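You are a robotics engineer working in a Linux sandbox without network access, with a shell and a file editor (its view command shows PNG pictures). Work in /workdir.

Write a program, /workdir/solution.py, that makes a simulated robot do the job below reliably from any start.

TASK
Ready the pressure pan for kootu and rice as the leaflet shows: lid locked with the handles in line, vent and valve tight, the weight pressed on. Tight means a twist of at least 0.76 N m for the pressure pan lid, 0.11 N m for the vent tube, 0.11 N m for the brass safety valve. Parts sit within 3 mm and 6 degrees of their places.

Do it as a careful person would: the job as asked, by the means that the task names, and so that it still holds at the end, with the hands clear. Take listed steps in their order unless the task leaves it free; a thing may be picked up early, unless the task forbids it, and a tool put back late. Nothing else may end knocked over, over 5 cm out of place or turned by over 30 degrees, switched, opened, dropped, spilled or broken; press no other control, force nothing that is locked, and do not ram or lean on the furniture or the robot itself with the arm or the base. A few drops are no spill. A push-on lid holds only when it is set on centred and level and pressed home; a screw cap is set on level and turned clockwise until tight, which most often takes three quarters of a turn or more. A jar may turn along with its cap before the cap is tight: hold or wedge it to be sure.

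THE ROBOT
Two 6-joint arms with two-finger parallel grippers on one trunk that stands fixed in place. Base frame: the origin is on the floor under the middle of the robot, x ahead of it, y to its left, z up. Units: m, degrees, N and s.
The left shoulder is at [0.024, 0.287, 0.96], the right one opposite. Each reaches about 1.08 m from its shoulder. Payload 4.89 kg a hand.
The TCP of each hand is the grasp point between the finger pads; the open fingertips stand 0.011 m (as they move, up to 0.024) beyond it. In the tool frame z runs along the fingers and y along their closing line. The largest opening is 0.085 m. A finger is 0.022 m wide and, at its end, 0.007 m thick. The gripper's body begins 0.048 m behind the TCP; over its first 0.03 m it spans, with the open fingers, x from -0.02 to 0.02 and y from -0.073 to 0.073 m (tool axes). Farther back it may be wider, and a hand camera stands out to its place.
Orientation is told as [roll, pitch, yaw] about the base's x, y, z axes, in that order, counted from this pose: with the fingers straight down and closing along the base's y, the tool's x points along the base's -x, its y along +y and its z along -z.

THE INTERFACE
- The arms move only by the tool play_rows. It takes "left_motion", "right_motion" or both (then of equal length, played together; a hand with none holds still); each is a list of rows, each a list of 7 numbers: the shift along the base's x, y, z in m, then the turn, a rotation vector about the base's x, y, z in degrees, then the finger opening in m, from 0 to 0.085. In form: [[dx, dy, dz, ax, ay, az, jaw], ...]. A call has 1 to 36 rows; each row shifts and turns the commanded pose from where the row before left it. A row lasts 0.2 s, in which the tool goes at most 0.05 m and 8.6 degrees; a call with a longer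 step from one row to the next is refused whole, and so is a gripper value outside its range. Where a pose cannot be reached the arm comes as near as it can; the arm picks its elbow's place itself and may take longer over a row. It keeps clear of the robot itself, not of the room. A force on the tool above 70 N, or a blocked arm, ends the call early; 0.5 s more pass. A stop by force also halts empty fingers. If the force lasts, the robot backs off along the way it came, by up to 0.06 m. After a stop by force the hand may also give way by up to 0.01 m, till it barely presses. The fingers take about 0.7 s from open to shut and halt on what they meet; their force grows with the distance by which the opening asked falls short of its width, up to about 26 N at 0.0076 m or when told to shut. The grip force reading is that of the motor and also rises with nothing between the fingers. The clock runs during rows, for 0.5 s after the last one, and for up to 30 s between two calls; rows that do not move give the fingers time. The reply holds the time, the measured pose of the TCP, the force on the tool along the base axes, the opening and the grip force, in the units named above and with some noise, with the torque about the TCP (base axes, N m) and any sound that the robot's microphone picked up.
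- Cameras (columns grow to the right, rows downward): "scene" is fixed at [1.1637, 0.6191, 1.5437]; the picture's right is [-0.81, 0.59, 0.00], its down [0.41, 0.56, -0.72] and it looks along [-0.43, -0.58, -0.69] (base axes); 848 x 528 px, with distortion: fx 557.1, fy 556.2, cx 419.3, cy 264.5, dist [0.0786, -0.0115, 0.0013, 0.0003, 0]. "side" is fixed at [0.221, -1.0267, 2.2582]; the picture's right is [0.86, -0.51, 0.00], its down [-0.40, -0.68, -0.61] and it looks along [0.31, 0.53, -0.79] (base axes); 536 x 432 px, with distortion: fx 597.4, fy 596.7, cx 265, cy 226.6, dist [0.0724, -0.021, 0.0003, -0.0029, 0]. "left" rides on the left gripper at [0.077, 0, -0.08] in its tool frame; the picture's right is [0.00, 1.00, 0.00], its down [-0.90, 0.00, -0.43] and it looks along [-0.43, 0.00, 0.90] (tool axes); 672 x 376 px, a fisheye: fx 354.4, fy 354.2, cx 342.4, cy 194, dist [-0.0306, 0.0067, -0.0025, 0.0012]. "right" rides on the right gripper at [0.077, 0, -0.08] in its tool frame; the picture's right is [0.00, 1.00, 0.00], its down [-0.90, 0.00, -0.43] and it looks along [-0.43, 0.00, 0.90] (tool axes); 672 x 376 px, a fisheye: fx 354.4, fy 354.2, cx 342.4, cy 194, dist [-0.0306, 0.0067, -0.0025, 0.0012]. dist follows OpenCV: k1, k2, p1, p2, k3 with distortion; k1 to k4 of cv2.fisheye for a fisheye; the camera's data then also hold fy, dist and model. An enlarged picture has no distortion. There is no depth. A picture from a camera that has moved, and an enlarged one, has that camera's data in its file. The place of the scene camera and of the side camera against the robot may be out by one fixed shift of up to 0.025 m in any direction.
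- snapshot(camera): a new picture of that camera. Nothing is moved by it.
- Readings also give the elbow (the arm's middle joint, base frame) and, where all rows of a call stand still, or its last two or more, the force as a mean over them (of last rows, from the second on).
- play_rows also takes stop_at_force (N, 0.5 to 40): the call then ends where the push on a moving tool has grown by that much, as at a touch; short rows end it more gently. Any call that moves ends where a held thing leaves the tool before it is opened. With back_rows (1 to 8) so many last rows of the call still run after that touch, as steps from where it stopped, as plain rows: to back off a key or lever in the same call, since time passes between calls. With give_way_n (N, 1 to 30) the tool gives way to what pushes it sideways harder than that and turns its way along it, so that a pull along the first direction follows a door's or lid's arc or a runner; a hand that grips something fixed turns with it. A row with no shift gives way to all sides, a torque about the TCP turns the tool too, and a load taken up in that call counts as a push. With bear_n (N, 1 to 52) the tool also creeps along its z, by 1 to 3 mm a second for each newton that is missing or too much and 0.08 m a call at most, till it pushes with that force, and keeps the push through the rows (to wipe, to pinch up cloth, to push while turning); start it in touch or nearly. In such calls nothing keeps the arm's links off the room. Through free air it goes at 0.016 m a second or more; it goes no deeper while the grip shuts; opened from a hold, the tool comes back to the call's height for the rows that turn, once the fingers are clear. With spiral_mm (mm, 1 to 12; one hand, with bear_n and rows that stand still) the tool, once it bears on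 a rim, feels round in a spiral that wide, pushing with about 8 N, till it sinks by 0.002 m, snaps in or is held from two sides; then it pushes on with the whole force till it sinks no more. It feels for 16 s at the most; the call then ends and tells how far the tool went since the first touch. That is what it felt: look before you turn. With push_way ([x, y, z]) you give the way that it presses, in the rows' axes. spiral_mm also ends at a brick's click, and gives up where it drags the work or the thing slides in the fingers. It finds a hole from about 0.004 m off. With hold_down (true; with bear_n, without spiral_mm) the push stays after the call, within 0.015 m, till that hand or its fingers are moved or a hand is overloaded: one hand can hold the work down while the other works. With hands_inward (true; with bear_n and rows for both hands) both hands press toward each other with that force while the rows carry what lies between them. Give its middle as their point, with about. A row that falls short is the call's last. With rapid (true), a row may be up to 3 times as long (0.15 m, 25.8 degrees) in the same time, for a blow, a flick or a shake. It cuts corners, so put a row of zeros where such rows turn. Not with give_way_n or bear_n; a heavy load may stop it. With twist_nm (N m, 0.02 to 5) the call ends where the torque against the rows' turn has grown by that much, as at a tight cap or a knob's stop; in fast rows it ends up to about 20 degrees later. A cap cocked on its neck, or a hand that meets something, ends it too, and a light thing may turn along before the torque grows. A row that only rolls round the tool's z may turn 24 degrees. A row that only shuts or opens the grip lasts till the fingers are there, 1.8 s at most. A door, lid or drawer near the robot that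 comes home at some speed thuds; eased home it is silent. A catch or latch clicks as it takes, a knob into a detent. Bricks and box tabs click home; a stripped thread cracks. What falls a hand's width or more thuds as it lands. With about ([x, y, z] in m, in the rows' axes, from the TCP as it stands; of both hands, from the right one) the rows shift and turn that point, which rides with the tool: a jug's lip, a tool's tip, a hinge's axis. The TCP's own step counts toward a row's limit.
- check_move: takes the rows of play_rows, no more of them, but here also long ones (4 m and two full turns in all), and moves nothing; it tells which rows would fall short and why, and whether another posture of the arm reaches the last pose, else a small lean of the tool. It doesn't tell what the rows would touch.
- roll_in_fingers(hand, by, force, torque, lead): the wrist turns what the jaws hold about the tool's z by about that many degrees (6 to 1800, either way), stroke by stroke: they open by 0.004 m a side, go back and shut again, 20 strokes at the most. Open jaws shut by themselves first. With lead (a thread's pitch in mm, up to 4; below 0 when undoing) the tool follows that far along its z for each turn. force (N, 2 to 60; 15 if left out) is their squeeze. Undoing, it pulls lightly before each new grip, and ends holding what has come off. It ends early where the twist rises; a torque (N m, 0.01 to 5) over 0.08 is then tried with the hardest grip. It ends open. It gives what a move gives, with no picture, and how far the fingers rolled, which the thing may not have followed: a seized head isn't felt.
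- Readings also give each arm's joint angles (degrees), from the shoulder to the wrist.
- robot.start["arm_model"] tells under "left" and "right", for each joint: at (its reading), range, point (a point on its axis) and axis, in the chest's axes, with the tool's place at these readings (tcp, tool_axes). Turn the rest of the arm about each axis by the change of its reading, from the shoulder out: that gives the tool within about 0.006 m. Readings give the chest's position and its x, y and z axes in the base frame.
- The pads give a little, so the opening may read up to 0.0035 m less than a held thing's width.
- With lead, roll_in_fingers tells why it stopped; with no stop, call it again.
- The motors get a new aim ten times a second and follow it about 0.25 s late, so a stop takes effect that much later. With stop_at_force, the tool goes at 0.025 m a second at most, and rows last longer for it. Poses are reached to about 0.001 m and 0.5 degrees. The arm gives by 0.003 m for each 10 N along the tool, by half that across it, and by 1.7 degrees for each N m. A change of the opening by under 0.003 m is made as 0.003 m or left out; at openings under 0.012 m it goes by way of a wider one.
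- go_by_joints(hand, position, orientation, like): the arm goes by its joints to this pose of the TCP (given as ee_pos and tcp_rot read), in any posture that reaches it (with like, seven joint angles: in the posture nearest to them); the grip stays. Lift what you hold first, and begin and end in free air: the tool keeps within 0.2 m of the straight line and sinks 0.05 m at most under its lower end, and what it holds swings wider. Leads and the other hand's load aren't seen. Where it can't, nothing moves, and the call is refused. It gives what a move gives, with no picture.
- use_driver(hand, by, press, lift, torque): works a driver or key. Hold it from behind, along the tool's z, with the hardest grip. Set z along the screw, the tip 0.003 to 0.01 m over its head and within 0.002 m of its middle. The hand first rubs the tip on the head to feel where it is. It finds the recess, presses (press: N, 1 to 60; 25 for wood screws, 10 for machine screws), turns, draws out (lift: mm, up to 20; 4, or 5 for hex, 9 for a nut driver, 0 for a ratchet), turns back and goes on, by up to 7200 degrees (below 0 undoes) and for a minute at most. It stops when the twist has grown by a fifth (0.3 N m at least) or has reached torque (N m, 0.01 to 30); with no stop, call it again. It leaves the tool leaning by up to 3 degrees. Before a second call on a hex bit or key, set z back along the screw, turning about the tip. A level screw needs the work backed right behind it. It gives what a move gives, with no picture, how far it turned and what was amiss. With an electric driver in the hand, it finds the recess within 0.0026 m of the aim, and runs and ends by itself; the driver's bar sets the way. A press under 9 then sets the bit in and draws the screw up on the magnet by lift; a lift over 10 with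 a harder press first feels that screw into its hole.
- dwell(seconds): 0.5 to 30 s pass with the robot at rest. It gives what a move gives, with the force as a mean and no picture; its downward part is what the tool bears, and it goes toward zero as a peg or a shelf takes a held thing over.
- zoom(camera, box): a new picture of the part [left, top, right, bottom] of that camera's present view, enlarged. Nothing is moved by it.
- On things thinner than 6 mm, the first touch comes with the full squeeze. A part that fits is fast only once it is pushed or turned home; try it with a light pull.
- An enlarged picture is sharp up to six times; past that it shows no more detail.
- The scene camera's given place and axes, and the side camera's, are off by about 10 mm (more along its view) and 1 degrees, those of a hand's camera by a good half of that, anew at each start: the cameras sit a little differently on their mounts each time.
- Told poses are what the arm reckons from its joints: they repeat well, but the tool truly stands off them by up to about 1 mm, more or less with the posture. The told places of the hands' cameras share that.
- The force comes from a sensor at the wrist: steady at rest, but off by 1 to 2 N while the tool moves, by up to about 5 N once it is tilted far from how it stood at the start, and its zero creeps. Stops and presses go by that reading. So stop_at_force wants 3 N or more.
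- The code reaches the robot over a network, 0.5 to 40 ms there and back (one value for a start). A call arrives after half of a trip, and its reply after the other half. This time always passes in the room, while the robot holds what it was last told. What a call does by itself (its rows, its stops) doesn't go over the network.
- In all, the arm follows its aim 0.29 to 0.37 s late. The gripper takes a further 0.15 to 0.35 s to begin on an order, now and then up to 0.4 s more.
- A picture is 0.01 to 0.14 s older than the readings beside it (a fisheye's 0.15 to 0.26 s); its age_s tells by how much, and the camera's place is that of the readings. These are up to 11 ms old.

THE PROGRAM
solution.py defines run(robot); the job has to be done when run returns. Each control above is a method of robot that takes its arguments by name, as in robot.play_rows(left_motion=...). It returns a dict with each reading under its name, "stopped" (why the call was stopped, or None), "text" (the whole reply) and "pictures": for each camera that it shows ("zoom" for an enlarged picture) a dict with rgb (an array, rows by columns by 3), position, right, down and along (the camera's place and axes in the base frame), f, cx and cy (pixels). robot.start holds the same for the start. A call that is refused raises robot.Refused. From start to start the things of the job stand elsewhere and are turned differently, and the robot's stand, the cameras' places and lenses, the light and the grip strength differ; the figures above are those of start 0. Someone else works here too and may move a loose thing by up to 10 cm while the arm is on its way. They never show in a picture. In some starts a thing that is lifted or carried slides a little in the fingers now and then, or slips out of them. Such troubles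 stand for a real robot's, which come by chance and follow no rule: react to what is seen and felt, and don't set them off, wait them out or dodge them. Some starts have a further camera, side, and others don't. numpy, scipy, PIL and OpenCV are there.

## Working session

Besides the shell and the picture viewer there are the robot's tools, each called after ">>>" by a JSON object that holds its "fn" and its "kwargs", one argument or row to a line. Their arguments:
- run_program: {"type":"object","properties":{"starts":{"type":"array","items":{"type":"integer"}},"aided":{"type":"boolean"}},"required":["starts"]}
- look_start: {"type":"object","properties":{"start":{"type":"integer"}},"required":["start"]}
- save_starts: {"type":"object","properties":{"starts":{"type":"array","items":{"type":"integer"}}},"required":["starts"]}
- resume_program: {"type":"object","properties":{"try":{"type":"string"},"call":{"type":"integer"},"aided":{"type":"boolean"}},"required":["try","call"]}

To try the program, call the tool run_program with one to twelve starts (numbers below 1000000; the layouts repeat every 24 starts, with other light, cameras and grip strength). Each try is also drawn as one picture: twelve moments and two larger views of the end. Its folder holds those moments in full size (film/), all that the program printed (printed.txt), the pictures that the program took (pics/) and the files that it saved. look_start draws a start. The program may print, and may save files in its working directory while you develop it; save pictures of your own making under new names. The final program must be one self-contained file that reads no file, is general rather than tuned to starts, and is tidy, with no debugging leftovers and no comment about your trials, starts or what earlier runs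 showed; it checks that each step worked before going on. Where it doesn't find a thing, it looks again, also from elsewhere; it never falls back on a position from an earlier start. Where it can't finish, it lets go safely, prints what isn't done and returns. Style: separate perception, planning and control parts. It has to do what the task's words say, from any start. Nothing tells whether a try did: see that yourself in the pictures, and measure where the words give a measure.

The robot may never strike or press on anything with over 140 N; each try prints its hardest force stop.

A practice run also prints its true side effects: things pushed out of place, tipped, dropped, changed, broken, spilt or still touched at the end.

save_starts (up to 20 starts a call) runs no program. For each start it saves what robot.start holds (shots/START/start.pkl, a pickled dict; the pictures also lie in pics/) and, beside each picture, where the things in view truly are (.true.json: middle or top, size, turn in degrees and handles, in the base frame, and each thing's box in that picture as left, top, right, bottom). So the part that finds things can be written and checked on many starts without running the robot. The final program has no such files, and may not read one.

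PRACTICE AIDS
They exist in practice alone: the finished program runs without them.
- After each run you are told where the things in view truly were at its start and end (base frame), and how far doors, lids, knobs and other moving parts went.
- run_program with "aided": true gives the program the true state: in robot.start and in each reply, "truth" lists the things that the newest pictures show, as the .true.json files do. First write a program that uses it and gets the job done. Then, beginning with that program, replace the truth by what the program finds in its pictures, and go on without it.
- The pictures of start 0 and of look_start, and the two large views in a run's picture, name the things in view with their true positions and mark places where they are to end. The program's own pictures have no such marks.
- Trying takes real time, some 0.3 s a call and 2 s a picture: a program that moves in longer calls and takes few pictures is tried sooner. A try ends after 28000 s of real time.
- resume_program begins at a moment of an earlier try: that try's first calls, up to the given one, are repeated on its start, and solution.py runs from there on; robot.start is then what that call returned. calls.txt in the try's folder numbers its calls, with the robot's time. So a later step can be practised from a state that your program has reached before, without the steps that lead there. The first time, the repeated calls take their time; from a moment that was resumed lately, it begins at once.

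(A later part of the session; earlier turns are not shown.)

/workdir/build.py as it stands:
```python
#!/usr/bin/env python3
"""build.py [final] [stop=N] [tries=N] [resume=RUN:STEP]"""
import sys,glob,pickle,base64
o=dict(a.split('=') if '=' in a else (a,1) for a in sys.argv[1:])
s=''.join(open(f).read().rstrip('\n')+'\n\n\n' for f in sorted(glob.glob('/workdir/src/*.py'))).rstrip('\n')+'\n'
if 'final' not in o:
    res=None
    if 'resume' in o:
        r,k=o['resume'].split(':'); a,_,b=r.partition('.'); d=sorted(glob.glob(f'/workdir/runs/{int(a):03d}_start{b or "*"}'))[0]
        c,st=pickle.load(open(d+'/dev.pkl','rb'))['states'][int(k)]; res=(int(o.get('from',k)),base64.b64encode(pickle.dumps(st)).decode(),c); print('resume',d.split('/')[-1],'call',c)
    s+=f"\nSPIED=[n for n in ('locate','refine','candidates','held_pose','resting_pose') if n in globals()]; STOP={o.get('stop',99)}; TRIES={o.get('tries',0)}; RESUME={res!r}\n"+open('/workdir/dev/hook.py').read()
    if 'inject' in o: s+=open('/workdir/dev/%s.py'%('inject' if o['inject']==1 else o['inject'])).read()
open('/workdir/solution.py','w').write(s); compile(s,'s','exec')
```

>>> {"fn": "run_program", "kwargs": {
  "starts": [240,241,242,243,244,245,246,247,248,249,250,251]
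}}

```text
start 240: the program ran to its end; ended at 807 s after 309 calls; force stops 0; side effects: none; picture: runs/030_start240/film.png
truly, at the start (base frame, m): pressure pan middle [0.854, -0.048, 0.796], turned -177.0 degrees; lifting trivet middle [0.768, -0.277, 0.794], turned -92.0 degrees; rice pan middle [0.753, -0.475, 0.766], turned -92.0 degrees; cabbage pan middle [0.94, -0.3, 0.766], turned -92.0 degrees; flat pan cover middle [0.926, -0.48, 0.755], turned -92.0 degrees; red washer middle [0.739, 0.417, 0.754], turned -91.0 degrees; black washer middle [0.737, 0.277, 0.754], turned -91.0 degrees; pressure pan lid middle [0.897, 0.275, 0.769], turned -91.0 degrees; vent tube middle [0.738, 0.347, 0.765], turned -91.0 degrees; brass safety valve middle [0.735, 0.207, 0.752], turned -91.0 degrees; small whistle weight middle [0.734, 0.137, 0.767], turned -91.0 degrees
truly, at the end (base frame, m): pressure pan middle [0.851, -0.045, 0.796], turned -177.0 degrees; lifting trivet middle [0.918, -0.044, 0.795], turned -178.0 degrees; rice pan middle [0.919, -0.041, 0.774], turned -88.0 degrees; cabbage pan middle [0.919, -0.042, 0.813], turned -89.0 degrees; flat pan cover middle [0.919, -0.041, 0.841], turned -89.0 degrees; red washer middle [0.918, -0.042, 0.884], turned -82.0 degrees; black washer middle [0.967, -0.04, 0.883], turned -36.0 degrees; pressure pan lid middle [0.853, -0.044, 0.87], turned -178.0 degrees; vent tube middle [0.917, -0.042, 0.906], turned -32.0 degrees; brass safety valve middle [0.967, -0.04, 0.892], turned 4.0 degrees; small whistle weight middle [0.917, -0.042, 0.928], turned 40.0 degrees
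The lid is locked with 1.32 N m, 0.7 degrees off the line.
The vent tube is down on its washer and holds 0.18 N m.
The safety valve is down on its washer and holds 0.18 N m.
The pressure pan is ready.

start 241: the program ran to its end; ended at 855 s after 318 calls; force stops 0; side effects: none; picture: runs/030_start241/film.png
truly, at the start (base frame, m): pressure pan middle [0.862, -0.05, 0.796], turned -180.0 degrees; lifting trivet middle [0.766, -0.283, 0.794], turned -90.0 degrees; rice pan middle [0.758, -0.481, 0.766], turned -90.0 degrees; cabbage pan middle [0.939, -0.299, 0.766], turned -90.0 degrees; flat pan cover middle [0.931, -0.479, 0.755], turned -90.0 degrees; red washer middle [0.737, 0.405, 0.754], turned -90.0 degrees; black washer middle [0.737, 0.265, 0.754], turned -90.0 degrees; pressure pan lid middle [0.897, 0.266, 0.769], turned -90.0 degrees; vent tube middle [0.737, 0.335, 0.765], turned -90.0 degrees; brass safety valve middle [0.737, 0.195, 0.752], turned -90.0 degrees; small whistle weight middle [0.737, 0.125, 0.767], turned -90.0 degrees; teal tray middle [0.845, -0.38, 0.746], turned -90.0 degrees
truly, at the end (base frame, m): pressure pan middle [0.857, -0.047, 0.796], turned 179.0 degrees; lifting trivet middle [0.923, -0.049, 0.795], turned -2.0 degrees; rice pan middle [0.924, -0.049, 0.774], turned -92.0 degrees; cabbage pan middle [0.924, -0.048, 0.813], turned -91.0 degrees; flat pan cover middle [0.924, -0.048, 0.841], turned -91.0 degrees; red washer middle [0.923, -0.048, 0.884], turned -84.0 degrees; black washer middle [0.973, -0.05, 0.883], turned -35.0 degrees; pressure pan lid middle [0.859, -0.047, 0.87], turned 179.0 degrees; vent tube middle [0.923, -0.048, 0.906], turned -56.0 degrees; brass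 safety valve middle [0.973, -0.049, 0.892], turned -88.0 degrees; small whistle weight middle [0.923, -0.048, 0.928], turned 40.0 degrees
The lid is locked with 1.43 N m, 1.5 degrees off the line.
The vent tube is down on its washer and holds 0.18 N m.
The safety valve is down on its washer and holds 0.18 N m.
The pressure pan is ready.

start 242: the program ran to its end; ended at 832 s after 332 calls; force stops 0; side effects: none; picture: runs/030_start242/film.png
truly, at the start (base frame, m): pressure pan middle [0.85, -0.104, 0.796], turned 179.0 degrees; lifting trivet middle [0.763, -0.316, 0.794], turned -90.0 degrees; rice pan middle [0.753, -0.514, 0.766], turned -90.0 degrees; cabbage pan middle [0.936, -0.334, 0.766], turned -90.0 degrees; flat pan cover middle [0.926, -0.514, 0.755], turned -90.0 degrees; red washer middle [0.745, 0.365, 0.754], turned -92.0 degrees; black washer middle [0.741, 0.225, 0.754], turned -92.0 degrees; pressure pan lid middle [0.901, 0.221, 0.769], turned -92.0 degrees; vent tube middle [0.743, 0.295, 0.765], turned -92.0 degrees; brass safety valve middle [0.739, 0.155, 0.752], turned -92.0 degrees; small whistle weight middle [0.737, 0.085, 0.767], turned -92.0 degrees; teal tray middle [0.841, -0.414, 0.746], turned -90.0 degrees
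truly, at the end (base frame, m): pressure pan middle [0.845, -0.101, 0.796], turned 179.0 degrees; lifting trivet middle [0.914, -0.103, 0.795], turned -1.0 degrees; rice pan middle [0.913, -0.102, 0.774], turned -92.0 degrees; cabbage pan middle [0.914, -0.104, 0.814], turned -92.0 degrees; flat pan cover middle [0.913, -0.103, 0.843], turned -92.0 degrees; red washer middle [0.912, -0.103, 0.884], turned -83.0 degrees; black washer middle [0.962, -0.104, 0.883], turned -87.0 degrees; pressure pan lid middle [0.847, -0.102, 0.87], turned 179.0 degrees; vent tube middle [0.912, -0.103, 0.906], turned -36.0 degrees; brass safety valve middle [0.962, -0.104, 0.892], turned -101.0 degrees; small whistle weight middle [0.912, -0.103, 0.928], turned 54.0 degrees
The lid is locked with 1.45 N m, 0.9 degrees off the line.
The vent tube is down on its washer and holds 0.18 N m.
The safety valve is down on its washer and holds 0.18 N m.
The pressure pan is ready.

start 243: the program ran to its end; ended at 817 s after 314 calls; force stops 0; side effects: none; picture: runs/030_start243/film.png
truly, at the start (base frame, m): pressure pan middle [0.862, 0.0, 0.796], turned -180.0 degrees; lifting trivet middle [0.769, -0.217, 0.794], turned -90.0 degrees; rice pan middle [0.759, -0.415, 0.766], turned -90.0 degrees; cabbage pan middle [0.942, -0.235, 0.766], turned -90.0 degrees; flat pan cover middle [0.932, -0.415, 0.755], turned -90.0 degrees; red washer middle [0.734, 0.458, 0.754], turned -88.0 degrees; black washer middle [0.74, 0.318, 0.754], turned -88.0 degrees; pressure pan lid middle [0.899, 0.325, 0.769], turned -88.0 degrees; vent tube middle [0.737, 0.388, 0.765], turned -88.0 degrees; brass safety valve middle [0.742, 0.248, 0.752], turned -88.0 degrees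; small whistle weight middle [0.745, 0.178, 0.767], turned -88.0 degrees; teal tray middle [0.847, -0.315, 0.746], turned -90.0 degrees
truly, at the end (base frame, m): pressure pan middle [0.858, 0.004, 0.796], turned 179.0 degrees; lifting trivet middle [0.926, 0.002, 0.795], turned -1.0 degrees; rice pan middle [0.925, 0.002, 0.774], turned -91.0 degrees; cabbage pan middle [0.925, 0.004, 0.813], turned -92.0 degrees; flat pan cover middle [0.925, 0.004, 0.841], turned -91.0 degrees; red washer middle [0.924, 0.002, 0.884], turned -77.0 degrees; black washer middle [0.975, 0.001, 0.883], turned -31.0 degrees; pressure pan lid middle [0.86, 0.004, 0.87], turned 179.0 degrees; vent tube middle [0.924, 0.002, 0.906], turned -32.0 degrees; brass safety valve middle [0.974, 0.001, 0.892], turned -83.0 degrees; small whistle weight middle [0.924, 0.002, 0.928], turned 28.0 degrees
The lid is locked with 1.45 N m, 0.9 degrees off the line.
The vent tube is down on its washer and holds 0.18 N m.
The safety valve is down on its washer and holds 0.18 N m.
The pressure pan is ready.

start 244: the program ran to its end; ended at 419 s after 176 calls; force stops 1, the hardest at 94 N; side effects: none; picture: runs/030_start244/film.png
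truly, at the start (base frame, m): pressure pan middle [0.808, -0.113, 0.796], turned 180.0 degrees; lifting trivet middle [0.726, -0.324, 0.794], turned -91.0 degrees; rice pan middle [0.713, -0.522, 0.766], turned -91.0 degrees; cabbage pan middle [0.899, -0.344, 0.766], turned -91.0 degrees; flat pan cover middle [0.886, -0.524, 0.755], turned -91.0 degrees; red washer middle [0.69, 0.351, 0.754], turned -90.0 degrees; black washer middle [0.69, 0.211, 0.754], turned -90.0 degrees; pressure pan lid middle [0.85, 0.211, 0.769], turned -90.0 degrees; vent tube middle [0.69, 0.281, 0.765], turned -90.0 degrees; brass safety valve middle [0.69, 0.141, 0.752], turned -90.0 degrees; small whistle weight middle [0.689, 0.071, 0.767], turned -90.0 degrees; teal tray middle [0.803, -0.423, 0.746], turned -91.0 degrees
truly, at the end (base frame, m): pressure pan middle [0.652, -0.096, 0.796], turned -180.0 degrees; lifting trivet middle [0.722, -0.095, 0.795], turned -180.0 degrees; rice pan middle [0.712, -0.524, 0.766], turned -92.0 degrees; cabbage pan middle [0.899, -0.344, 0.766], turned -91.0 degrees; flat pan cover middle [0.886, -0.524, 0.755], turned -91.0 degrees; red washer middle [0.69, 0.351, 0.754], turned -90.0 degrees; black washer middle [0.69, 0.211, 0.754], turned -90.0 degrees; pressure pan lid middle [0.85, 0.211, 0.769], turned -90.0 degrees; vent tube middle [0.69, 0.281, 0.765], turned -90.0 degrees; brass safety valve middle [0.69, 0.141, 0.752], turned -90.0 degrees; small whistle weight middle [0.689, 0.071, 0.767], turned -90.0 degrees
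Trouble: the rice pan has slid in the fingers.
Trouble: the rice pan is not seen in the pan.
Trouble: the rice pan is not seen in the pan.
Trouble: the rice pan is not seen in the pan.
Trouble: the right hand did not get there (stopped in row 2 (right hand): the force on the tool passed its limit at 94 N (the readings are from after the stop); the commanded pose is now the measured one).
Stopped, since the right hand did not get there (stopped in row 2 (right hand): the force on the tool passed its limit at 94 N (the readings are from after the stop); the commanded pose is now the measured one). Not done: the rice pan on the trivet; the cabbage pan on the rice pan; the cover on the cabbage pan; the left hand's camera checked; the pan held by its handle; the lid set on; the lid locked; the red washer on its stud; the vent tube tight; the black washer on its stud; the safety valve tight; the weight pressed on; the pan back in its place.

start 245: the program ran to its end; ended at 875 s after 347 calls; force stops 0; side effects: none; picture: runs/030_start245/film.png
truly, at the start (base frame, m): pressure pan middle [0.751, -0.006, 0.796], turned 179.0 degrees; lifting trivet middle [0.653, -0.215, 0.794], turned -90.0 degrees; rice pan middle [0.643, -0.413, 0.766], turned -90.0 degrees; cabbage pan middle [0.826, -0.233, 0.766], turned -90.0 degrees; flat pan cover middle [0.816, -0.413, 0.755], turned -90.0 degrees; red washer middle [0.637, 0.455, 0.754], turned -90.0 degrees; black washer middle [0.637, 0.315, 0.754], turned -90.0 degrees; pressure pan lid middle [0.797, 0.316, 0.769], turned -90.0 degrees; vent tube middle [0.637, 0.385, 0.765], turned -90.0 degrees; brass safety valve middle [0.637, 0.245, 0.752], turned -90.0 degrees; small whistle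 weight middle [0.637, 0.175, 0.767], turned -90.0 degrees; teal tray middle [0.747, 0.315, 0.748], turned -90.0 degrees; teal tray middle [0.731, -0.313, 0.746], turned -90.0 degrees
truly, at the end (base frame, m): pressure pan middle [0.752, -0.003, 0.796], turned 179.0 degrees; lifting trivet middle [0.82, -0.006, 0.795], turned -2.0 degrees; rice pan middle [0.819, -0.005, 0.774], turned -45.0 degrees; cabbage pan middle [0.819, -0.005, 0.813], turned -97.0 degrees; flat pan cover middle [0.82, -0.005, 0.841], turned -92.0 degrees; red washer middle [0.819, -0.005, 0.884], turned -18.0 degrees; black washer middle [0.869, -0.006, 0.883], turned -34.0 degrees; pressure pan lid middle [0.754, -0.003, 0.87], turned 179.0 degrees; vent tube middle [0.818, -0.005, 0.906], turned -42.0 degrees; brass safety valve middle [0.868, -0.006, 0.892], turned -87.0 degrees; small whistle weight middle [0.818, -0.005, 0.928], turned -30.0 degrees; teal tray middle [0.731, -0.313, 0.746], turned -90.0 degrees; teal tray middle [0.747, 0.315, 0.748], turned -90.0 degrees
Trouble: the rice pan is not seen well in the fingers.
Trouble: the rice pan slipped out of the fingers.
Trouble: the cabbage pan slipped out of the fingers.
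The lid is locked with 1.49 N m, 1.0 degrees off the line.
The vent tube is down on its washer and holds 0.18 N m.
The safety valve is down on its washer and holds 0.18 N m.
The pressure pan is ready.

start 246: the program ran to its end; ended at 818 s after 316 calls; force stops 0; side effects: none; picture: runs/030_start246/film.png
truly, at the start (base frame, m): pressure pan middle [0.798, 0.04, 0.796], turned -176.0 degrees; lifting trivet middle [0.718, -0.182, 0.794], turned -92.0 degrees; rice pan middle [0.701, -0.38, 0.766], turned -92.0 degrees; cabbage pan middle [0.89, -0.206, 0.766], turned -92.0 degrees; flat pan cover middle [0.874, -0.386, 0.755], turned -92.0 degrees; red washer middle [0.687, 0.505, 0.754], turned -90.0 degrees; black washer middle [0.687, 0.365, 0.754], turned -90.0 degrees; pressure pan lid middle [0.847, 0.366, 0.769], turned -90.0 degrees; vent tube middle [0.687, 0.435, 0.765], turned -90.0 degrees; brass safety valve middle [0.687, 0.295, 0.752], turned -90.0 degrees; small whistle weight middle [0.687, 0.225, 0.767], turned -90.0 degrees; teal tray middle [0.792, -0.283, 0.746], turned -92.0 degrees; teal tray middle [0.797, 0.365, 0.748], turned -90.0 degrees
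truly, at the end (base frame, m): pressure pan middle [0.793, 0.042, 0.796], turned -177.0 degrees; lifting trivet middle [0.861, 0.045, 0.795], turned -178.0 degrees; rice pan middle [0.861, 0.045, 0.774], turned -90.0 degrees; cabbage pan middle [0.86, 0.047, 0.813], turned -89.0 degrees; flat pan cover middle [0.861, 0.046, 0.841], turned -89.0 degrees; red washer middle [0.859, 0.045, 0.884], turned -81.0 degrees; black washer middle [0.91, 0.047, 0.883], turned -49.0 degrees; pressure pan lid middle [0.795, 0.042, 0.87], turned -177.0 degrees; vent tube middle [0.86, 0.045, 0.906], turned -40.0 degrees; brass safety valve middle [0.91, 0.047, 0.892], turned -86.0 degrees; small whistle weight middle [0.86, 0.045, 0.928], turned -35.0 degrees
Trouble: the lid slipped out of the fingers.
The lid is locked with 1.39 N m, 0.6 degrees off the line.
The vent tube is down on its washer and holds 0.18 N m.
The safety valve is down on its washer and holds 0.18 N m.
The pressure pan is ready.

start 247: the program ran to its end; ended at 920 s after 364 calls; force stops 0; side effects: none; picture: runs/030_start247/film.png
truly, at the start (base frame, m): pressure pan middle [0.812, -0.05, 0.796], turned -180.0 degrees; lifting trivet middle [0.712, -0.282, 0.794], turned -86.0 degrees; rice pan middle [0.714, -0.48, 0.766], turned -86.0 degrees; cabbage pan middle [0.886, -0.289, 0.766], turned -86.0 degrees; flat pan cover middle [0.887, -0.47, 0.755], turned -86.0 degrees; red washer middle [0.693, 0.415, 0.754], turned -93.0 degrees; black washer middle [0.687, 0.275, 0.754], turned -93.0 degrees; pressure pan lid middle [0.847, 0.268, 0.769], turned -93.0 degrees; vent tube middle [0.69, 0.345, 0.765], turned -93.0 degrees; brass safety valve middle [0.684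, 0.205, 0.752], turned -93.0 degrees; small whistle weight middle [0.681, 0.135, 0.767], turned -93.0 degrees
truly, at the end (base frame, m): pressure pan middle [0.804, -0.046, 0.796], turned 179.0 degrees; lifting trivet middle [0.871, -0.047, 0.795], turned -2.0 degrees; rice pan middle [0.871, -0.047, 0.774], turned -84.0 degrees; cabbage pan middle [0.871, -0.046, 0.813], turned -88.0 degrees; flat pan cover middle [0.872, -0.046, 0.841], turned -86.0 degrees; red washer middle [0.871, -0.048, 0.884], turned -84.0 degrees; black washer middle [0.921, -0.049, 0.883], turned -38.0 degrees; pressure pan lid middle [0.806, -0.046, 0.87], turned 178.0 degrees; vent tube middle [0.871, -0.048, 0.906], turned -37.0 degrees; brass safety valve middle [0.921, -0.049, 0.892], turned 19.0 degrees; small whistle weight middle [0.871, -0.048, 0.928], turned -51.0 degrees
Trouble: the rice pan has slid in the fingers.
Trouble: the cover is no longer where it was seen.
Trouble: the lid is not seen well in the fingers.
The lid is locked with 1.37 N m, 0.1 degrees off the line.
The vent tube is down on its washer and holds 0.18 N m.
The safety valve is down on its washer and holds 0.18 N m.
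The pressure pan is ready.

start 248: the program ran to its end; ended at 802 s after 324 calls; force stops 0; side effects: none; picture: runs/030_start248/film.png
truly, at the start (base frame, m): pressure pan middle [0.857, -0.013, 0.796], turned -177.0 degrees; lifting trivet middle [0.774, -0.234, 0.794], turned -91.0 degrees; rice pan middle [0.76, -0.431, 0.766], turned -91.0 degrees; cabbage pan middle [0.947, -0.255, 0.766], turned -91.0 degrees; flat pan cover middle [0.933, -0.435, 0.755], turned -91.0 degrees; red washer middle [0.739, 0.448, 0.754], turned -89.0 degrees; black washer middle [0.742, 0.308, 0.754], turned -89.0 degrees; pressure pan lid middle [0.902, 0.311, 0.769], turned -89.0 degrees; vent tube middle [0.74, 0.378, 0.765], turned -89.0 degrees; brass safety valve middle [0.743, 0.238, 0.752], turned -89.0 degrees; small whistle weight middle [0.744, 0.168, 0.767], turned -89.0 degrees
truly, at the end (base frame, m): pressure pan middle [0.856, -0.01, 0.796], turned -178.0 degrees; lifting trivet middle [0.923, -0.007, 0.795], turned -178.0 degrees; rice pan middle [0.922, -0.007, 0.774], turned -91.0 degrees; cabbage pan middle [0.922, -0.006, 0.813], turned -91.0 degrees; flat pan cover middle [0.922, -0.006, 0.841], turned -89.0 degrees; red washer middle [0.923, -0.007, 0.884], turned 11.0 degrees; black washer middle [0.972, -0.005, 0.883], turned -33.0 degrees; pressure pan lid middle [0.858, -0.01, 0.87], turned -178.0 degrees; vent tube middle [0.922, -0.007, 0.906], turned -31.0 degrees; brass safety valve middle [0.972, -0.005, 0.892], turned 24.0 degrees; small whistle weight middle [0.922, -0.007, 0.928], turned 27.0 degrees
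The lid is locked with 1.40 N m, 0.9 degrees off the line.
The vent tube is down on its washer and holds 0.18 N m.
The safety valve is down on its washer and holds 0.18 N m.
The pressure pan is ready.

start 249: the program ran to its end; ended at 1105 s after 468 calls; force stops 0; side effects: none; picture: runs/030_start249/film.png
truly, at the start (base frame, m): pressure pan middle [0.812, 0.1, 0.796], turned -180.0 degrees; lifting trivet middle [0.713, -0.112, 0.794], turned -92.0 degrees; rice pan middle [0.696, -0.31, 0.766], turned -92.0 degrees; cabbage pan middle [0.885, -0.136, 0.766], turned -92.0 degrees; flat pan cover middle [0.869, -0.316, 0.755], turned -92.0 degrees; red washer middle [0.687, 0.555, 0.754], turned -90.0 degrees; black washer middle [0.687, 0.415, 0.754], turned -90.0 degrees; pressure pan lid middle [0.847, 0.416, 0.769], turned -90.0 degrees; vent tube middle [0.687, 0.485, 0.765], turned -90.0 degrees; brass safety valve middle [0.687, 0.345, 0.752], turned -90.0 degrees; small whistle weight middle [0.687, 0.275, 0.767], turned -90.0 degrees; teal tray middle [0.787, -0.213, 0.746], turned -92.0 degrees
truly, at the end (base frame, m): pressure pan middle [0.81, 0.1, 0.796], turned 179.0 degrees; lifting trivet middle [0.877, 0.099, 0.795], turned 178.0 degrees; rice pan middle [0.877, 0.098, 0.774], turned -101.0 degrees; cabbage pan middle [0.877, 0.099, 0.813], turned -94.0 degrees; flat pan cover middle [0.877, 0.099, 0.841], turned -94.0 degrees; red washer middle [0.876, 0.099, 0.884], turned -99.0 degrees; black washer middle [0.926, 0.097, 0.883], turned -36.0 degrees; pressure pan lid middle [0.812, 0.1, 0.87], turned 179.0 degrees; vent tube middle [0.876, 0.099, 0.906], turned -39.0 degrees; brass safety valve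 middle [0.926, 0.097, 0.892], turned -86.0 degrees; small whistle weight middle [0.876, 0.099, 0.928], turned -36.0 degrees
Trouble: the trivet has slid in the fingers.
Trouble: the rice pan has slid in the fingers.
Trouble: the rice pan has slid in the fingers.
The lid is locked with 1.37 N m, 1.3 degrees off the line.
The vent tube is down on its washer and holds 0.18 N m.
Trouble: the safety valve slipped out of the fingers.
The safety valve is down on its washer and holds 0.18 N m.
The pressure pan is ready.

start 250: the program ran to its end; ended at 776 s after 309 calls; force stops 0; side effects: none; picture: runs/030_start250/film.png
truly, at the start (base frame, m): pressure pan middle [0.762, -0.1, 0.796], turned -180.0 degrees; lifting trivet middle [0.664, -0.337, 0.794], turned -87.0 degrees; rice pan middle [0.664, -0.536, 0.766], turned -87.0 degrees; cabbage pan middle [0.837, -0.346, 0.766], turned -87.0 degrees; flat pan cover middle [0.837, -0.526, 0.755], turned -87.0 degrees; red washer middle [0.637, 0.355, 0.754], turned -90.0 degrees; black washer middle [0.637, 0.215, 0.754], turned -90.0 degrees; pressure pan lid middle [0.797, 0.216, 0.769], turned -90.0 degrees; vent tube middle [0.637, 0.285, 0.765], turned -90.0 degrees; brass safety valve middle [0.637, 0.145, 0.752], turned -90.0 degrees; small whistle weight middle [0.637, 0.075, 0.767], turned -90.0 degrees; teal tray middle [0.747, -0.431, 0.746], turned -87.0 degrees; teal tray middle [0.747, 0.215, 0.748], turned -90.0 degrees
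truly, at the end (base frame, m): pressure pan middle [0.762, -0.097, 0.796], turned 179.0 degrees; lifting trivet middle [0.828, -0.096, 0.795], turned -1.0 degrees; rice pan middle [0.828, -0.098, 0.774], turned -78.0 degrees; cabbage pan middle [0.828, -0.097, 0.813], turned -87.0 degrees; flat pan cover middle [0.828, -0.097, 0.841], turned -89.0 degrees; red washer middle [0.828, -0.099, 0.884], turned -81.0 degrees; black washer middle [0.878, -0.1, 0.883], turned -19.0 degrees; pressure pan lid middle [0.764, -0.097, 0.87], turned 179.0 degrees; vent tube middle [0.828, -0.099, 0.906], turned -37.0 degrees; brass safety valve middle [0.878, -0.1, 0.892], turned -83.0 degrees; small whistle weight middle [0.828, -0.099, 0.928], turned -64.0 degrees; teal tray middle [0.747, -0.431, 0.746], turned -87.0 degrees
Trouble: the rice pan slipped out of the fingers.
The lid is locked with 1.33 N m, 0.7 degrees off the line.
The vent tube is down on its washer and holds 0.18 N m.
The safety valve is down on its washer and holds 0.18 N m.
The pressure pan is ready.

start 251: the program ran to its end; ended at 951 s after 389 calls; force stops 0; side effects: none; picture: runs/030_start251/film.png
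truly, at the start (base frame, m): pressure pan middle [0.85, -0.054, 0.796], turned 179.0 degrees; lifting trivet middle [0.752, -0.277, 0.794], turned -91.0 degrees; rice pan middle [0.74, -0.475, 0.766], turned -91.0 degrees; cabbage pan middle [0.925, -0.297, 0.766], turned -91.0 degrees; flat pan cover middle [0.913, -0.477, 0.755], turned -91.0 degrees; red washer middle [0.728, 0.398, 0.754], turned -87.0 degrees; black washer middle [0.734, 0.259, 0.754], turned -87.0 degrees; pressure pan lid middle [0.894, 0.266, 0.769], turned -87.0 degrees; vent tube middle [0.731, 0.329, 0.765], turned -87.0 degrees; brass safety valve middle [0.737, 0.189, 0.752], turned -87.0 degrees; small whistle weight middle [0.74, 0.119, 0.767], turned -87.0 degrees; teal tray middle [0.844, 0.263, 0.748], turned -87.0 degrees; teal tray middle [0.829, -0.376, 0.746], turned -91.0 degrees
truly, at the end (base frame, m): pressure pan middle [0.849, -0.05, 0.796], turned 179.0 degrees; lifting trivet middle [0.917, -0.051, 0.795], turned -1.0 degrees; rice pan middle [0.917, -0.051, 0.774], turned -90.0 degrees; cabbage pan middle [0.917, -0.05, 0.813], turned -93.0 degrees; flat pan cover middle [0.917, -0.051, 0.841], turned -92.0 degrees; red washer middle [0.916, -0.051, 0.884], turned -75.0 degrees; black washer middle [0.966, -0.053, 0.883], turned -16.0 degrees; pressure pan lid middle [0.851, -0.05, 0.87], turned 179.0 degrees; vent tube middle [0.916, -0.051, 0.906], turned -37.0 degrees; brass safety valve middle [0.966, -0.052, 0.892], turned 26.0 degrees; small whistle weight middle [0.916, -0.051, 0.928], turned 43.0 degrees
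Trouble: the trivet slipped out of the fingers.
The lid is locked with 1.31 N m, 1.3 degrees off the line.
The vent tube is down on its washer and holds 0.18 N m.
Trouble: the safety valve does not go on.
The safety valve is down on its washer and holds 0.18 N m.
The pressure pan is ready.
```

View /workdir/runs/030_start244/film.png

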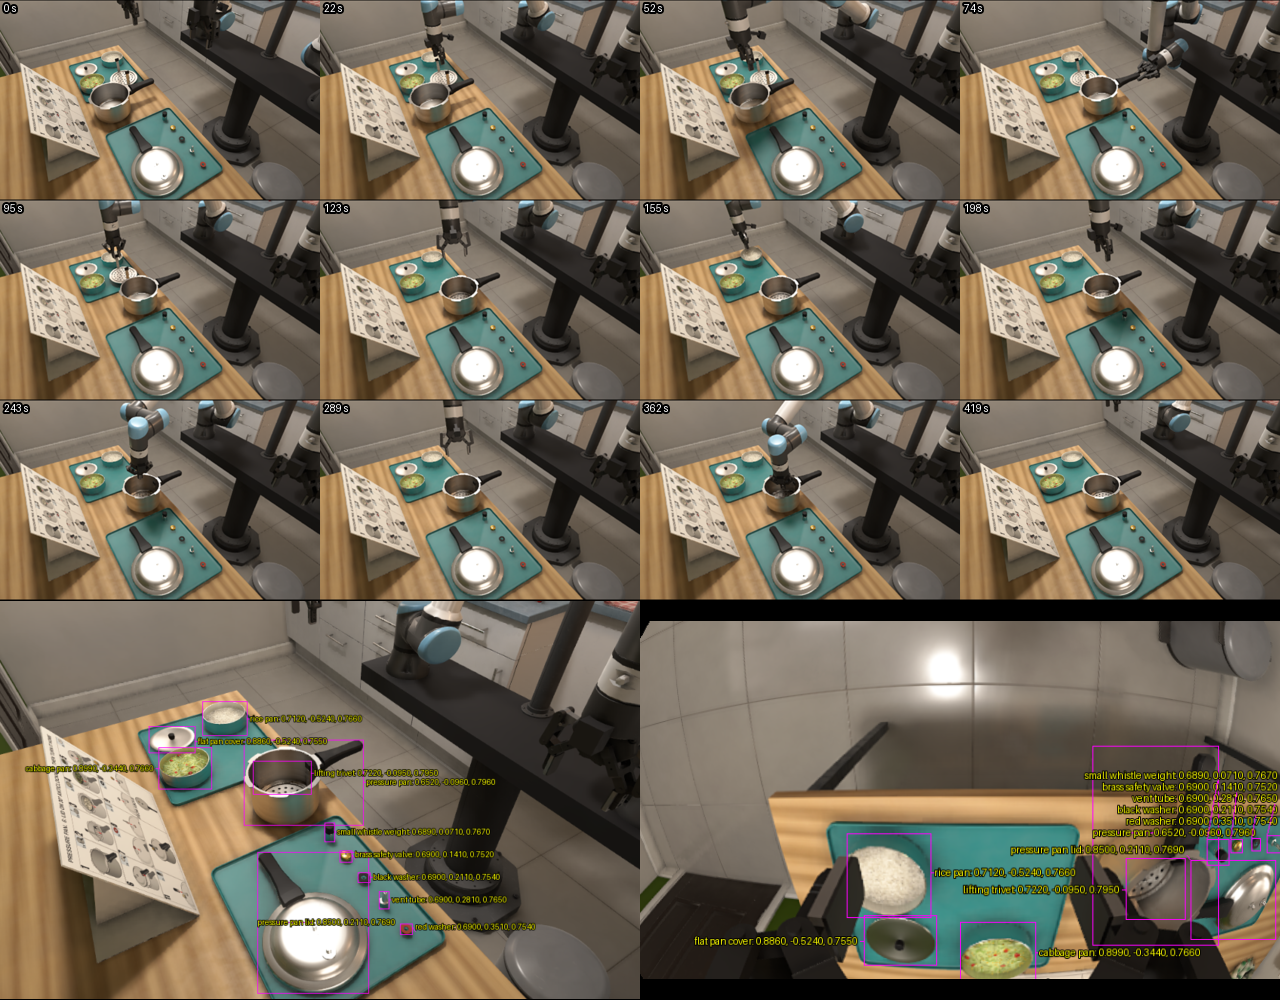

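```bash
cd /workdir && ls runs/030_start244 runs/030_start244/pics | tr '\n' ' ' | cut -c1-1500; echo; sed -n 48,60p runs/030_start244/calls.txt | cut -c1-200
```

```text
runs/030_start244: calls.txt film film.png pics printed.txt solution.py  runs/030_start244/pics: 000_left.json 000_left.png 000_right.json 000_right.png 000_scene.json 000_scene.png 000_side.json 000_side.png 004_right.json 004_right.png 007_zoom.json 007_zoom.png 010_zoom.json 010_zoom.png 012_zoom.json 012_zoom.png 015_zoom.json 015_zoom.png 017_zoom.json 017_zoom.png 020_zoom.json 020_zoom.png 022_zoom.json 022_zoom.png 025_zoom.json 025_zoom.png 027_right.json 027_right.png 030_zoom.json 030_zoom.png 032_right.json 032_right.png 035_zoom.json 035_zoom.png 037_right.json 037_right.png 047_zoom.json 047_zoom.png 049_zoom.json 049_zoom.png 052_right.json 052_right.png 058_right.json 058_right.png 069_zoom.json 069_zoom.png 072_zoom.json 072_zoom.png 074_zoom.json 074_zoom.png 077_right.json 077_right.png 083_right.json 083_right.png 094_zoom.json 094_zoom.png 096_right.json 096_right.png 099_zoom.json 099_zoom.png 101_right.json 101_right.png 109_zoom.json 109_zoom.png 112_zoom.json 112_zoom.png 114_zoom.json 114_zoom.png 124_zoom.json 124_zoom.png 126_zoom.json 126_zoom.png 136_zoom.json 136_zoom.png 138_zoom.json 138_zoom.png 141_zoom.json 141_zoom.png 144_zoom.json 144_zoom.png 146_right.json 146_right.png 148_zoom.json 148_zoom.png 151_zoom.json 151_zoom.png 153_zoom.json 153_zoom.png 162_zoom.json 162_zoom.png 164_zoom.json 164_zoom.png 167_zoom.json 167_zoom.png 170_zoom.json 170_zoom.png 172_right.json 172_right.png 174_zoom.json 174_zoom.png 177_zoom.json 177_zoom.pn

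48 110.6 s play_rows
49 112.1 s play_rows
50 114.4 s play_rows
51 115.9 s play_rows
52 118.3 s play_rows
53 118.3 s zoom
54 123.5 s play_rows
55 123.5 s zoom
56 129.8 s play_rows
57 129.8 s zoom
58 132.3 s play_rows
59 132.3 s snapshot
60 134.8 s play_rows
```

```bash
cd /workdir && ./build.py stop=4
```

```text
(no output)
```

>>> {"fn": "run_program", "kwargs": {
  "starts": [244],
  "aided": true
}}

```text
start 244: the program ran to its end; ended at 223 s after 96 calls; force stops 0; side effects: none; picture: runs/031_start244/film.png
truly, at the start (base frame, m): pressure pan middle [0.808, -0.113, 0.796], turned 180.0 degrees; lifting trivet middle [0.726, -0.324, 0.794], turned -91.0 degrees; rice pan middle [0.713, -0.522, 0.766], turned -91.0 degrees; cabbage pan middle [0.899, -0.344, 0.766], turned -91.0 degrees; flat pan cover middle [0.886, -0.524, 0.755], turned -91.0 degrees; red washer middle [0.69, 0.351, 0.754], turned -90.0 degrees; black washer middle [0.69, 0.211, 0.754], turned -90.0 degrees; pressure pan lid middle [0.85, 0.211, 0.769], turned -90.0 degrees; vent tube middle [0.69, 0.281, 0.765], turned -90.0 degrees; brass safety valve middle [0.69, 0.141, 0.752], turned -90.0 degrees; small whistle weight middle [0.689, 0.071, 0.767], turned -90.0 degrees; teal tray middle [0.803, -0.423, 0.746], turned -91.0 degrees
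truly, at the end (base frame, m): pressure pan middle [0.671, -0.084, 0.796], turned 179.0 degrees; lifting trivet middle [0.738, -0.085, 0.795], turned 178.0 degrees; rice pan middle [0.738, -0.086, 0.774], turned -91.0 degrees; cabbage pan middle [0.899, -0.344, 0.766], turned -91.0 degrees; flat pan cover middle [0.886, -0.524, 0.755], turned -91.0 degrees; red washer middle [0.69, 0.351, 0.754], turned -90.0 degrees; black washer middle [0.69, 0.211, 0.754], turned -90.0 degrees; pressure pan lid middle [0.85, 0.211, 0.769], turned -90.0 degrees; vent tube middle [0.69, 0.281, 0.765], turned -90.0 degrees; brass safety valve middle [0.69, 0.141, 0.752], turned -90.0 degrees; small whistle weight middle [0.689, 0.071, 0.767], turned -90.0 degrees; teal tray middle [0.803, -0.423, 0.746], turned -91.0 degrees; leaflet middle [1.11, -0.106, 0.873], turned -92.0 degrees; teal tray middle [0.8, 0.21, 0.748], turned -90.0 degrees
2@41: Trouble: the trivet has slid in the fingers. | calls 96 pics 31 246s
```

```bash
cd /workdir && sed -n 160,180p runs/030_start244/calls.txt | cut -c1-200; ls runs/030_start244/pics/*.png | sed 's/.*\///; s/.png//' | tr '\n' ' '; cat dev/tab.py; cat mont.py; cat runs/030_start244/pics/114_zoom.json | tr -d ' \n'
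```

```text
160 387.6 s play_rows
161 387.6 s zoom
162 391.0 s play_rows
163 391.0 s snapshot
164 394.0 s play_rows
165 394.0 s zoom
166 399.2 s play_rows
167 399.2 s zoom
168 402.9 s play_rows
169 402.9 s zoom
170 407.4 s play_rows
171 407.5 s zoom
172 410.7 s play_rows
173 411.5 s play_rows
174 413.4 s play_rows
175 414.7 s play_rows
176 418.6 s play_rows
000_left 000_right 000_scene 000_side 004_right 007_zoom 010_zoom 012_zoom 015_zoom 017_zoom 020_zoom 022_zoom 025_zoom 027_right 030_zoom 032_right 035_zoom 037_right 047_zoom 049_zoom 052_right 058_right 069_zoom 072_zoom 074_zoom 077_right 083_right 094_zoom 096_right 099_zoom 101_right 109_zoom 112_zoom 114_zoom 124_zoom 126_zoom 136_zoom 138_zoom 141_zoom 144_zoom 146_right 148_zoom 151_zoom 153_zoom 162_zoom 164_zoom 167_zoom 170_zoom 172_right 174_zoom 177_zoom 179_zoom 188_zoom 190_zoom 192_zoom 196_zoom 198_right 200_zoom 202_zoom 204_zoom 207_zoom """tab.py who|* SHAPE|* RUN... : logged fits"""
import sys; sys.path.insert(0,'/workdir/dev')
from off import *
def runs(args):
    out=[]
    for a in args:
        out+= [a] if '.' in a else [f"{a}.{d.split('start')[-1]}" for d in sorted(glob.glob(f'/workdir/runs/{int(a):03d}_start*')) if glob.glob(d+'/dev.pkl')]
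    return out
if __name__=='__main__':
  for r in runs(sys.argv[3:]):
    for f in load(r):
        if f['kind']=='candidates' or (sys.argv[1]!='-' and f['who'] not in sys.argv[1].split(',')) or (sys.argv[2]!='-' and f['shape'] not in sys.argv[2].split(',')): continue
        print(f['id'],f['who'],f['shape'],'e%.2f c%.2f t%.1f'%(f['e'],f['c'],f['pose'].tilt),'p',np.round(f['pose'].p*1e3).astype(int),'dg',np.round((f['pose'].p-f['guess'].p)*1e3,1),'err',f['truth'] and np.round((f['pose'].p-f['truth'].p)*1e3,1))
import sys, cv2, numpy as np
def mont(files, cols, w, out, labels=None):
    ims=[]
    for i,f in enumerate(files):
        im=cv2.imread(f) if isinstance(f,str) else f
        im=cv2.resize(im,(w,int(im.shape[0]*w/im.shape[1])),interpolation=cv2.INTER_AREA if im.shape[1]>w else cv2.INTER_CUBIC)
        if labels: cv2.putText(im,str(labels[i]),(4,16),0,0.55,(0,0,255),2)
        ims.append(im)
    h=max(i.shape[0] for i in ims)
    rows=(len(ims)+cols-1)//cols
    M=np.zeros((rows*h,cols*w,3),np.uint8)
    for i,im in enumerate(ims):
        M[(i//cols)*h:(i//cols)*h+im.shape[0],(i%cols)*w:(i%cols+1)*w]=im
    cv2.imwrite(out,M)
if __name__=='__main__':
    mont(sys.argv[4:],int(sys.argv[2]),int(sys.argv[3]),sys.argv[1],[f.split('/')[-1] for f in sys.argv[4:]])
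{"position":[0.716,-0.0984,1.0972],"right":[0.9382,-0.3462,-0.0017],"down":[-0.343,-0.9303,0.1296],"along":[-0.0464,-0.1211,-0.9916],"f":746.5,"cx":334.0,"cy":462.3,"age_s":0.239}
```

```bash
cd /workdir && p=runs/030_start244/pics; python3 mont.py tmp/a.png 4 330 $p/083_right.png $p/094_zoom.png $p/099_zoom.png $p/109_zoom.png $p/112_zoom.png $p/114_zoom.png $p/126_zoom.png $p/138_zoom.png $p/141_zoom.png $p/202_zoom.png $p/204_zoom.png $p/207_zoom.png; cat dev/off.py; sed -n 56,100p runs/030_start244/calls.txt | tr '\n' ';'
```

```text
"""offline tools: from off import *; F=load(run); views(F[i]); overlay(...)"""
import pickle,glob,sys,time
sys.path.insert(0,'/workdir')
from mont import mont
exec(''.join(open(f).read() for f in sorted(glob.glob('/workdir/src/[1234]_*.py'))))
np.set_printoptions(precision=2,suppress=True,linewidth=200)
def rundir(r):
    a,_,b=str(r).partition('.'); return sorted(glob.glob(f'/workdir/runs/{int(a):03d}_start{b or "*"}'))[0]
def load(r):
    d=rundir(r); F=pickle.load(open(d+'/dev.pkl','rb'))['fits']
    for i,f in enumerate(F):
        f['dir']=d; f['id']=f'{r}#{i}'
        for k in ('guess','pose','truth'): f[k]=f[k] and Pose(*f[k])
    return F
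def shape_of(f): return globals()[f['shape']]
import json
_J={}
def picfile(d,pic):
    key=lambda c: np.r_[np.array(c['position'])*1000,np.array(c['right'])*100,c['f'],c['cx'],c['cy']]
    if d not in _J:
        fs=sorted(x for x in glob.glob(d+'/pics/*.json') if 'true' not in x); _J[d]=(fs,np.array([key(json.load(open(x))) for x in fs]))
    fs,K=_J[d]; e=norm(K-key(pic)); ok=[x[:-4]+'png' for x,q in zip(fs,e) if q<e.min()+1e-6]
    return ([x for x in ok if pic.get('file','?') in x] or ok)[-1]
def views(f):
    out=[]
    for v in f['views']:
        pic=dict(v['pic']); pic['rgb']=cv2.imread(picfile(f['dir'],pic))[:,:,::-1].copy()
        w=View(pic,Pose([0,0,0]),Pose(*v['tool']),v['opening']); w.camera=Pose(*v['camera'])
        w.blocked=np.unpackbits(v['blocked'])[:w.blocked.size].reshape(w.blocked.shape); out.append(w)
    return out
def overlay(v,shape,pose,scale=2,crop=True,gamma=0.75):
    im=cv2.resize(v.picture['rgb'][:,:,::-1],None,fx=scale,fy=scale,interpolation=cv2.INTER_CUBIC)
    im=(255*(im/255.)**gamma).astype(np.uint8)
    P,T,_=v.outline(shape,pose)
    if not len(P): return im
    slack=0.9+0.00012/v.pixel_size(pose.p); _,o,s=v.edge_offsets(P,T,slack); uv=(v.project(P)+.5)*scale-.5
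    for q,ok in zip(uv,(abs(o)<slack)&(s>0.9)): cv2.circle(im,tuple(int(round(x*4)) for x in q),6,(0,255,0) if ok else (0,0,255),-1,cv2.LINE_AA,2)
    if crop:
        c=(uv.max(0)+uv.min(0))/2; h=(uv.max(0)-uv.min(0)).max()/2*1.15+10
        im=im[max(0,int(c[1]-h)):int(c[1]+h),max(0,int(c[0]-h)):int(c[0]+h)]
    return im
if __name__=='__main__':
    cols,w=int(sys.argv[1]),int(sys.argv[2]); ims=[];L=[]
    for a in sys.argv[3:]:
        r,ids=a.split(':'); F=load(r)
        for i in ids.split(','):
            f=F[int(i)]
            for v in views(f)[-2:]: ims.append(overlay(v,shape_of(f),f['pose'])); L.append(f"{f['id']} {f['shape']} {f['e']:.2f}")
    mont(ims,cols,w,'/workdir/tmp/a.png',L)
56 129.8 s play_rows;57 129.8 s zoom;58 132.3 s play_rows;59 132.3 s snapshot;60 134.8 s play_rows;61 136.7 s play_rows;62 138.4 s play_rows;63 144.5 s play_rows;64 144.5 s snapshot;65 148.6 s play_rows;66 154.7 s play_rows;67 156.0 s play_rows;68 157.7 s play_rows;69 160.5 s play_rows;70 162.0 s play_rows;71 163.8 s play_rows;72 168.8 s play_rows;73 168.8 s zoom;74 172.1 s play_rows;75 172.1 s snapshot;76 177.1 s play_rows;77 177.1 s zoom;78 181.4 s play_rows;79 181.4 s snapshot;80 184.8 s play_rows;81 186.6 s play_rows;82 188.5 s play_rows;83 190.2 s play_rows;84 191.9 s play_rows;85 195.8 s play_rows;86 195.8 s zoom;87 197.6 s play_rows;88 197.6 s zoom;89 202.9 s play_rows;90 202.9 s zoom;91 211.1 s play_rows;92 215.2 s play_rows;93 219.3 s play_rows;94 221.4 s play_rows;95 224.1 s play_rows;96 225.7 s play_rows;97 229.8 s play_rows;98 229.8 s zoom;99 235.1 s play_rows;100 235.1 s zoom;
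```

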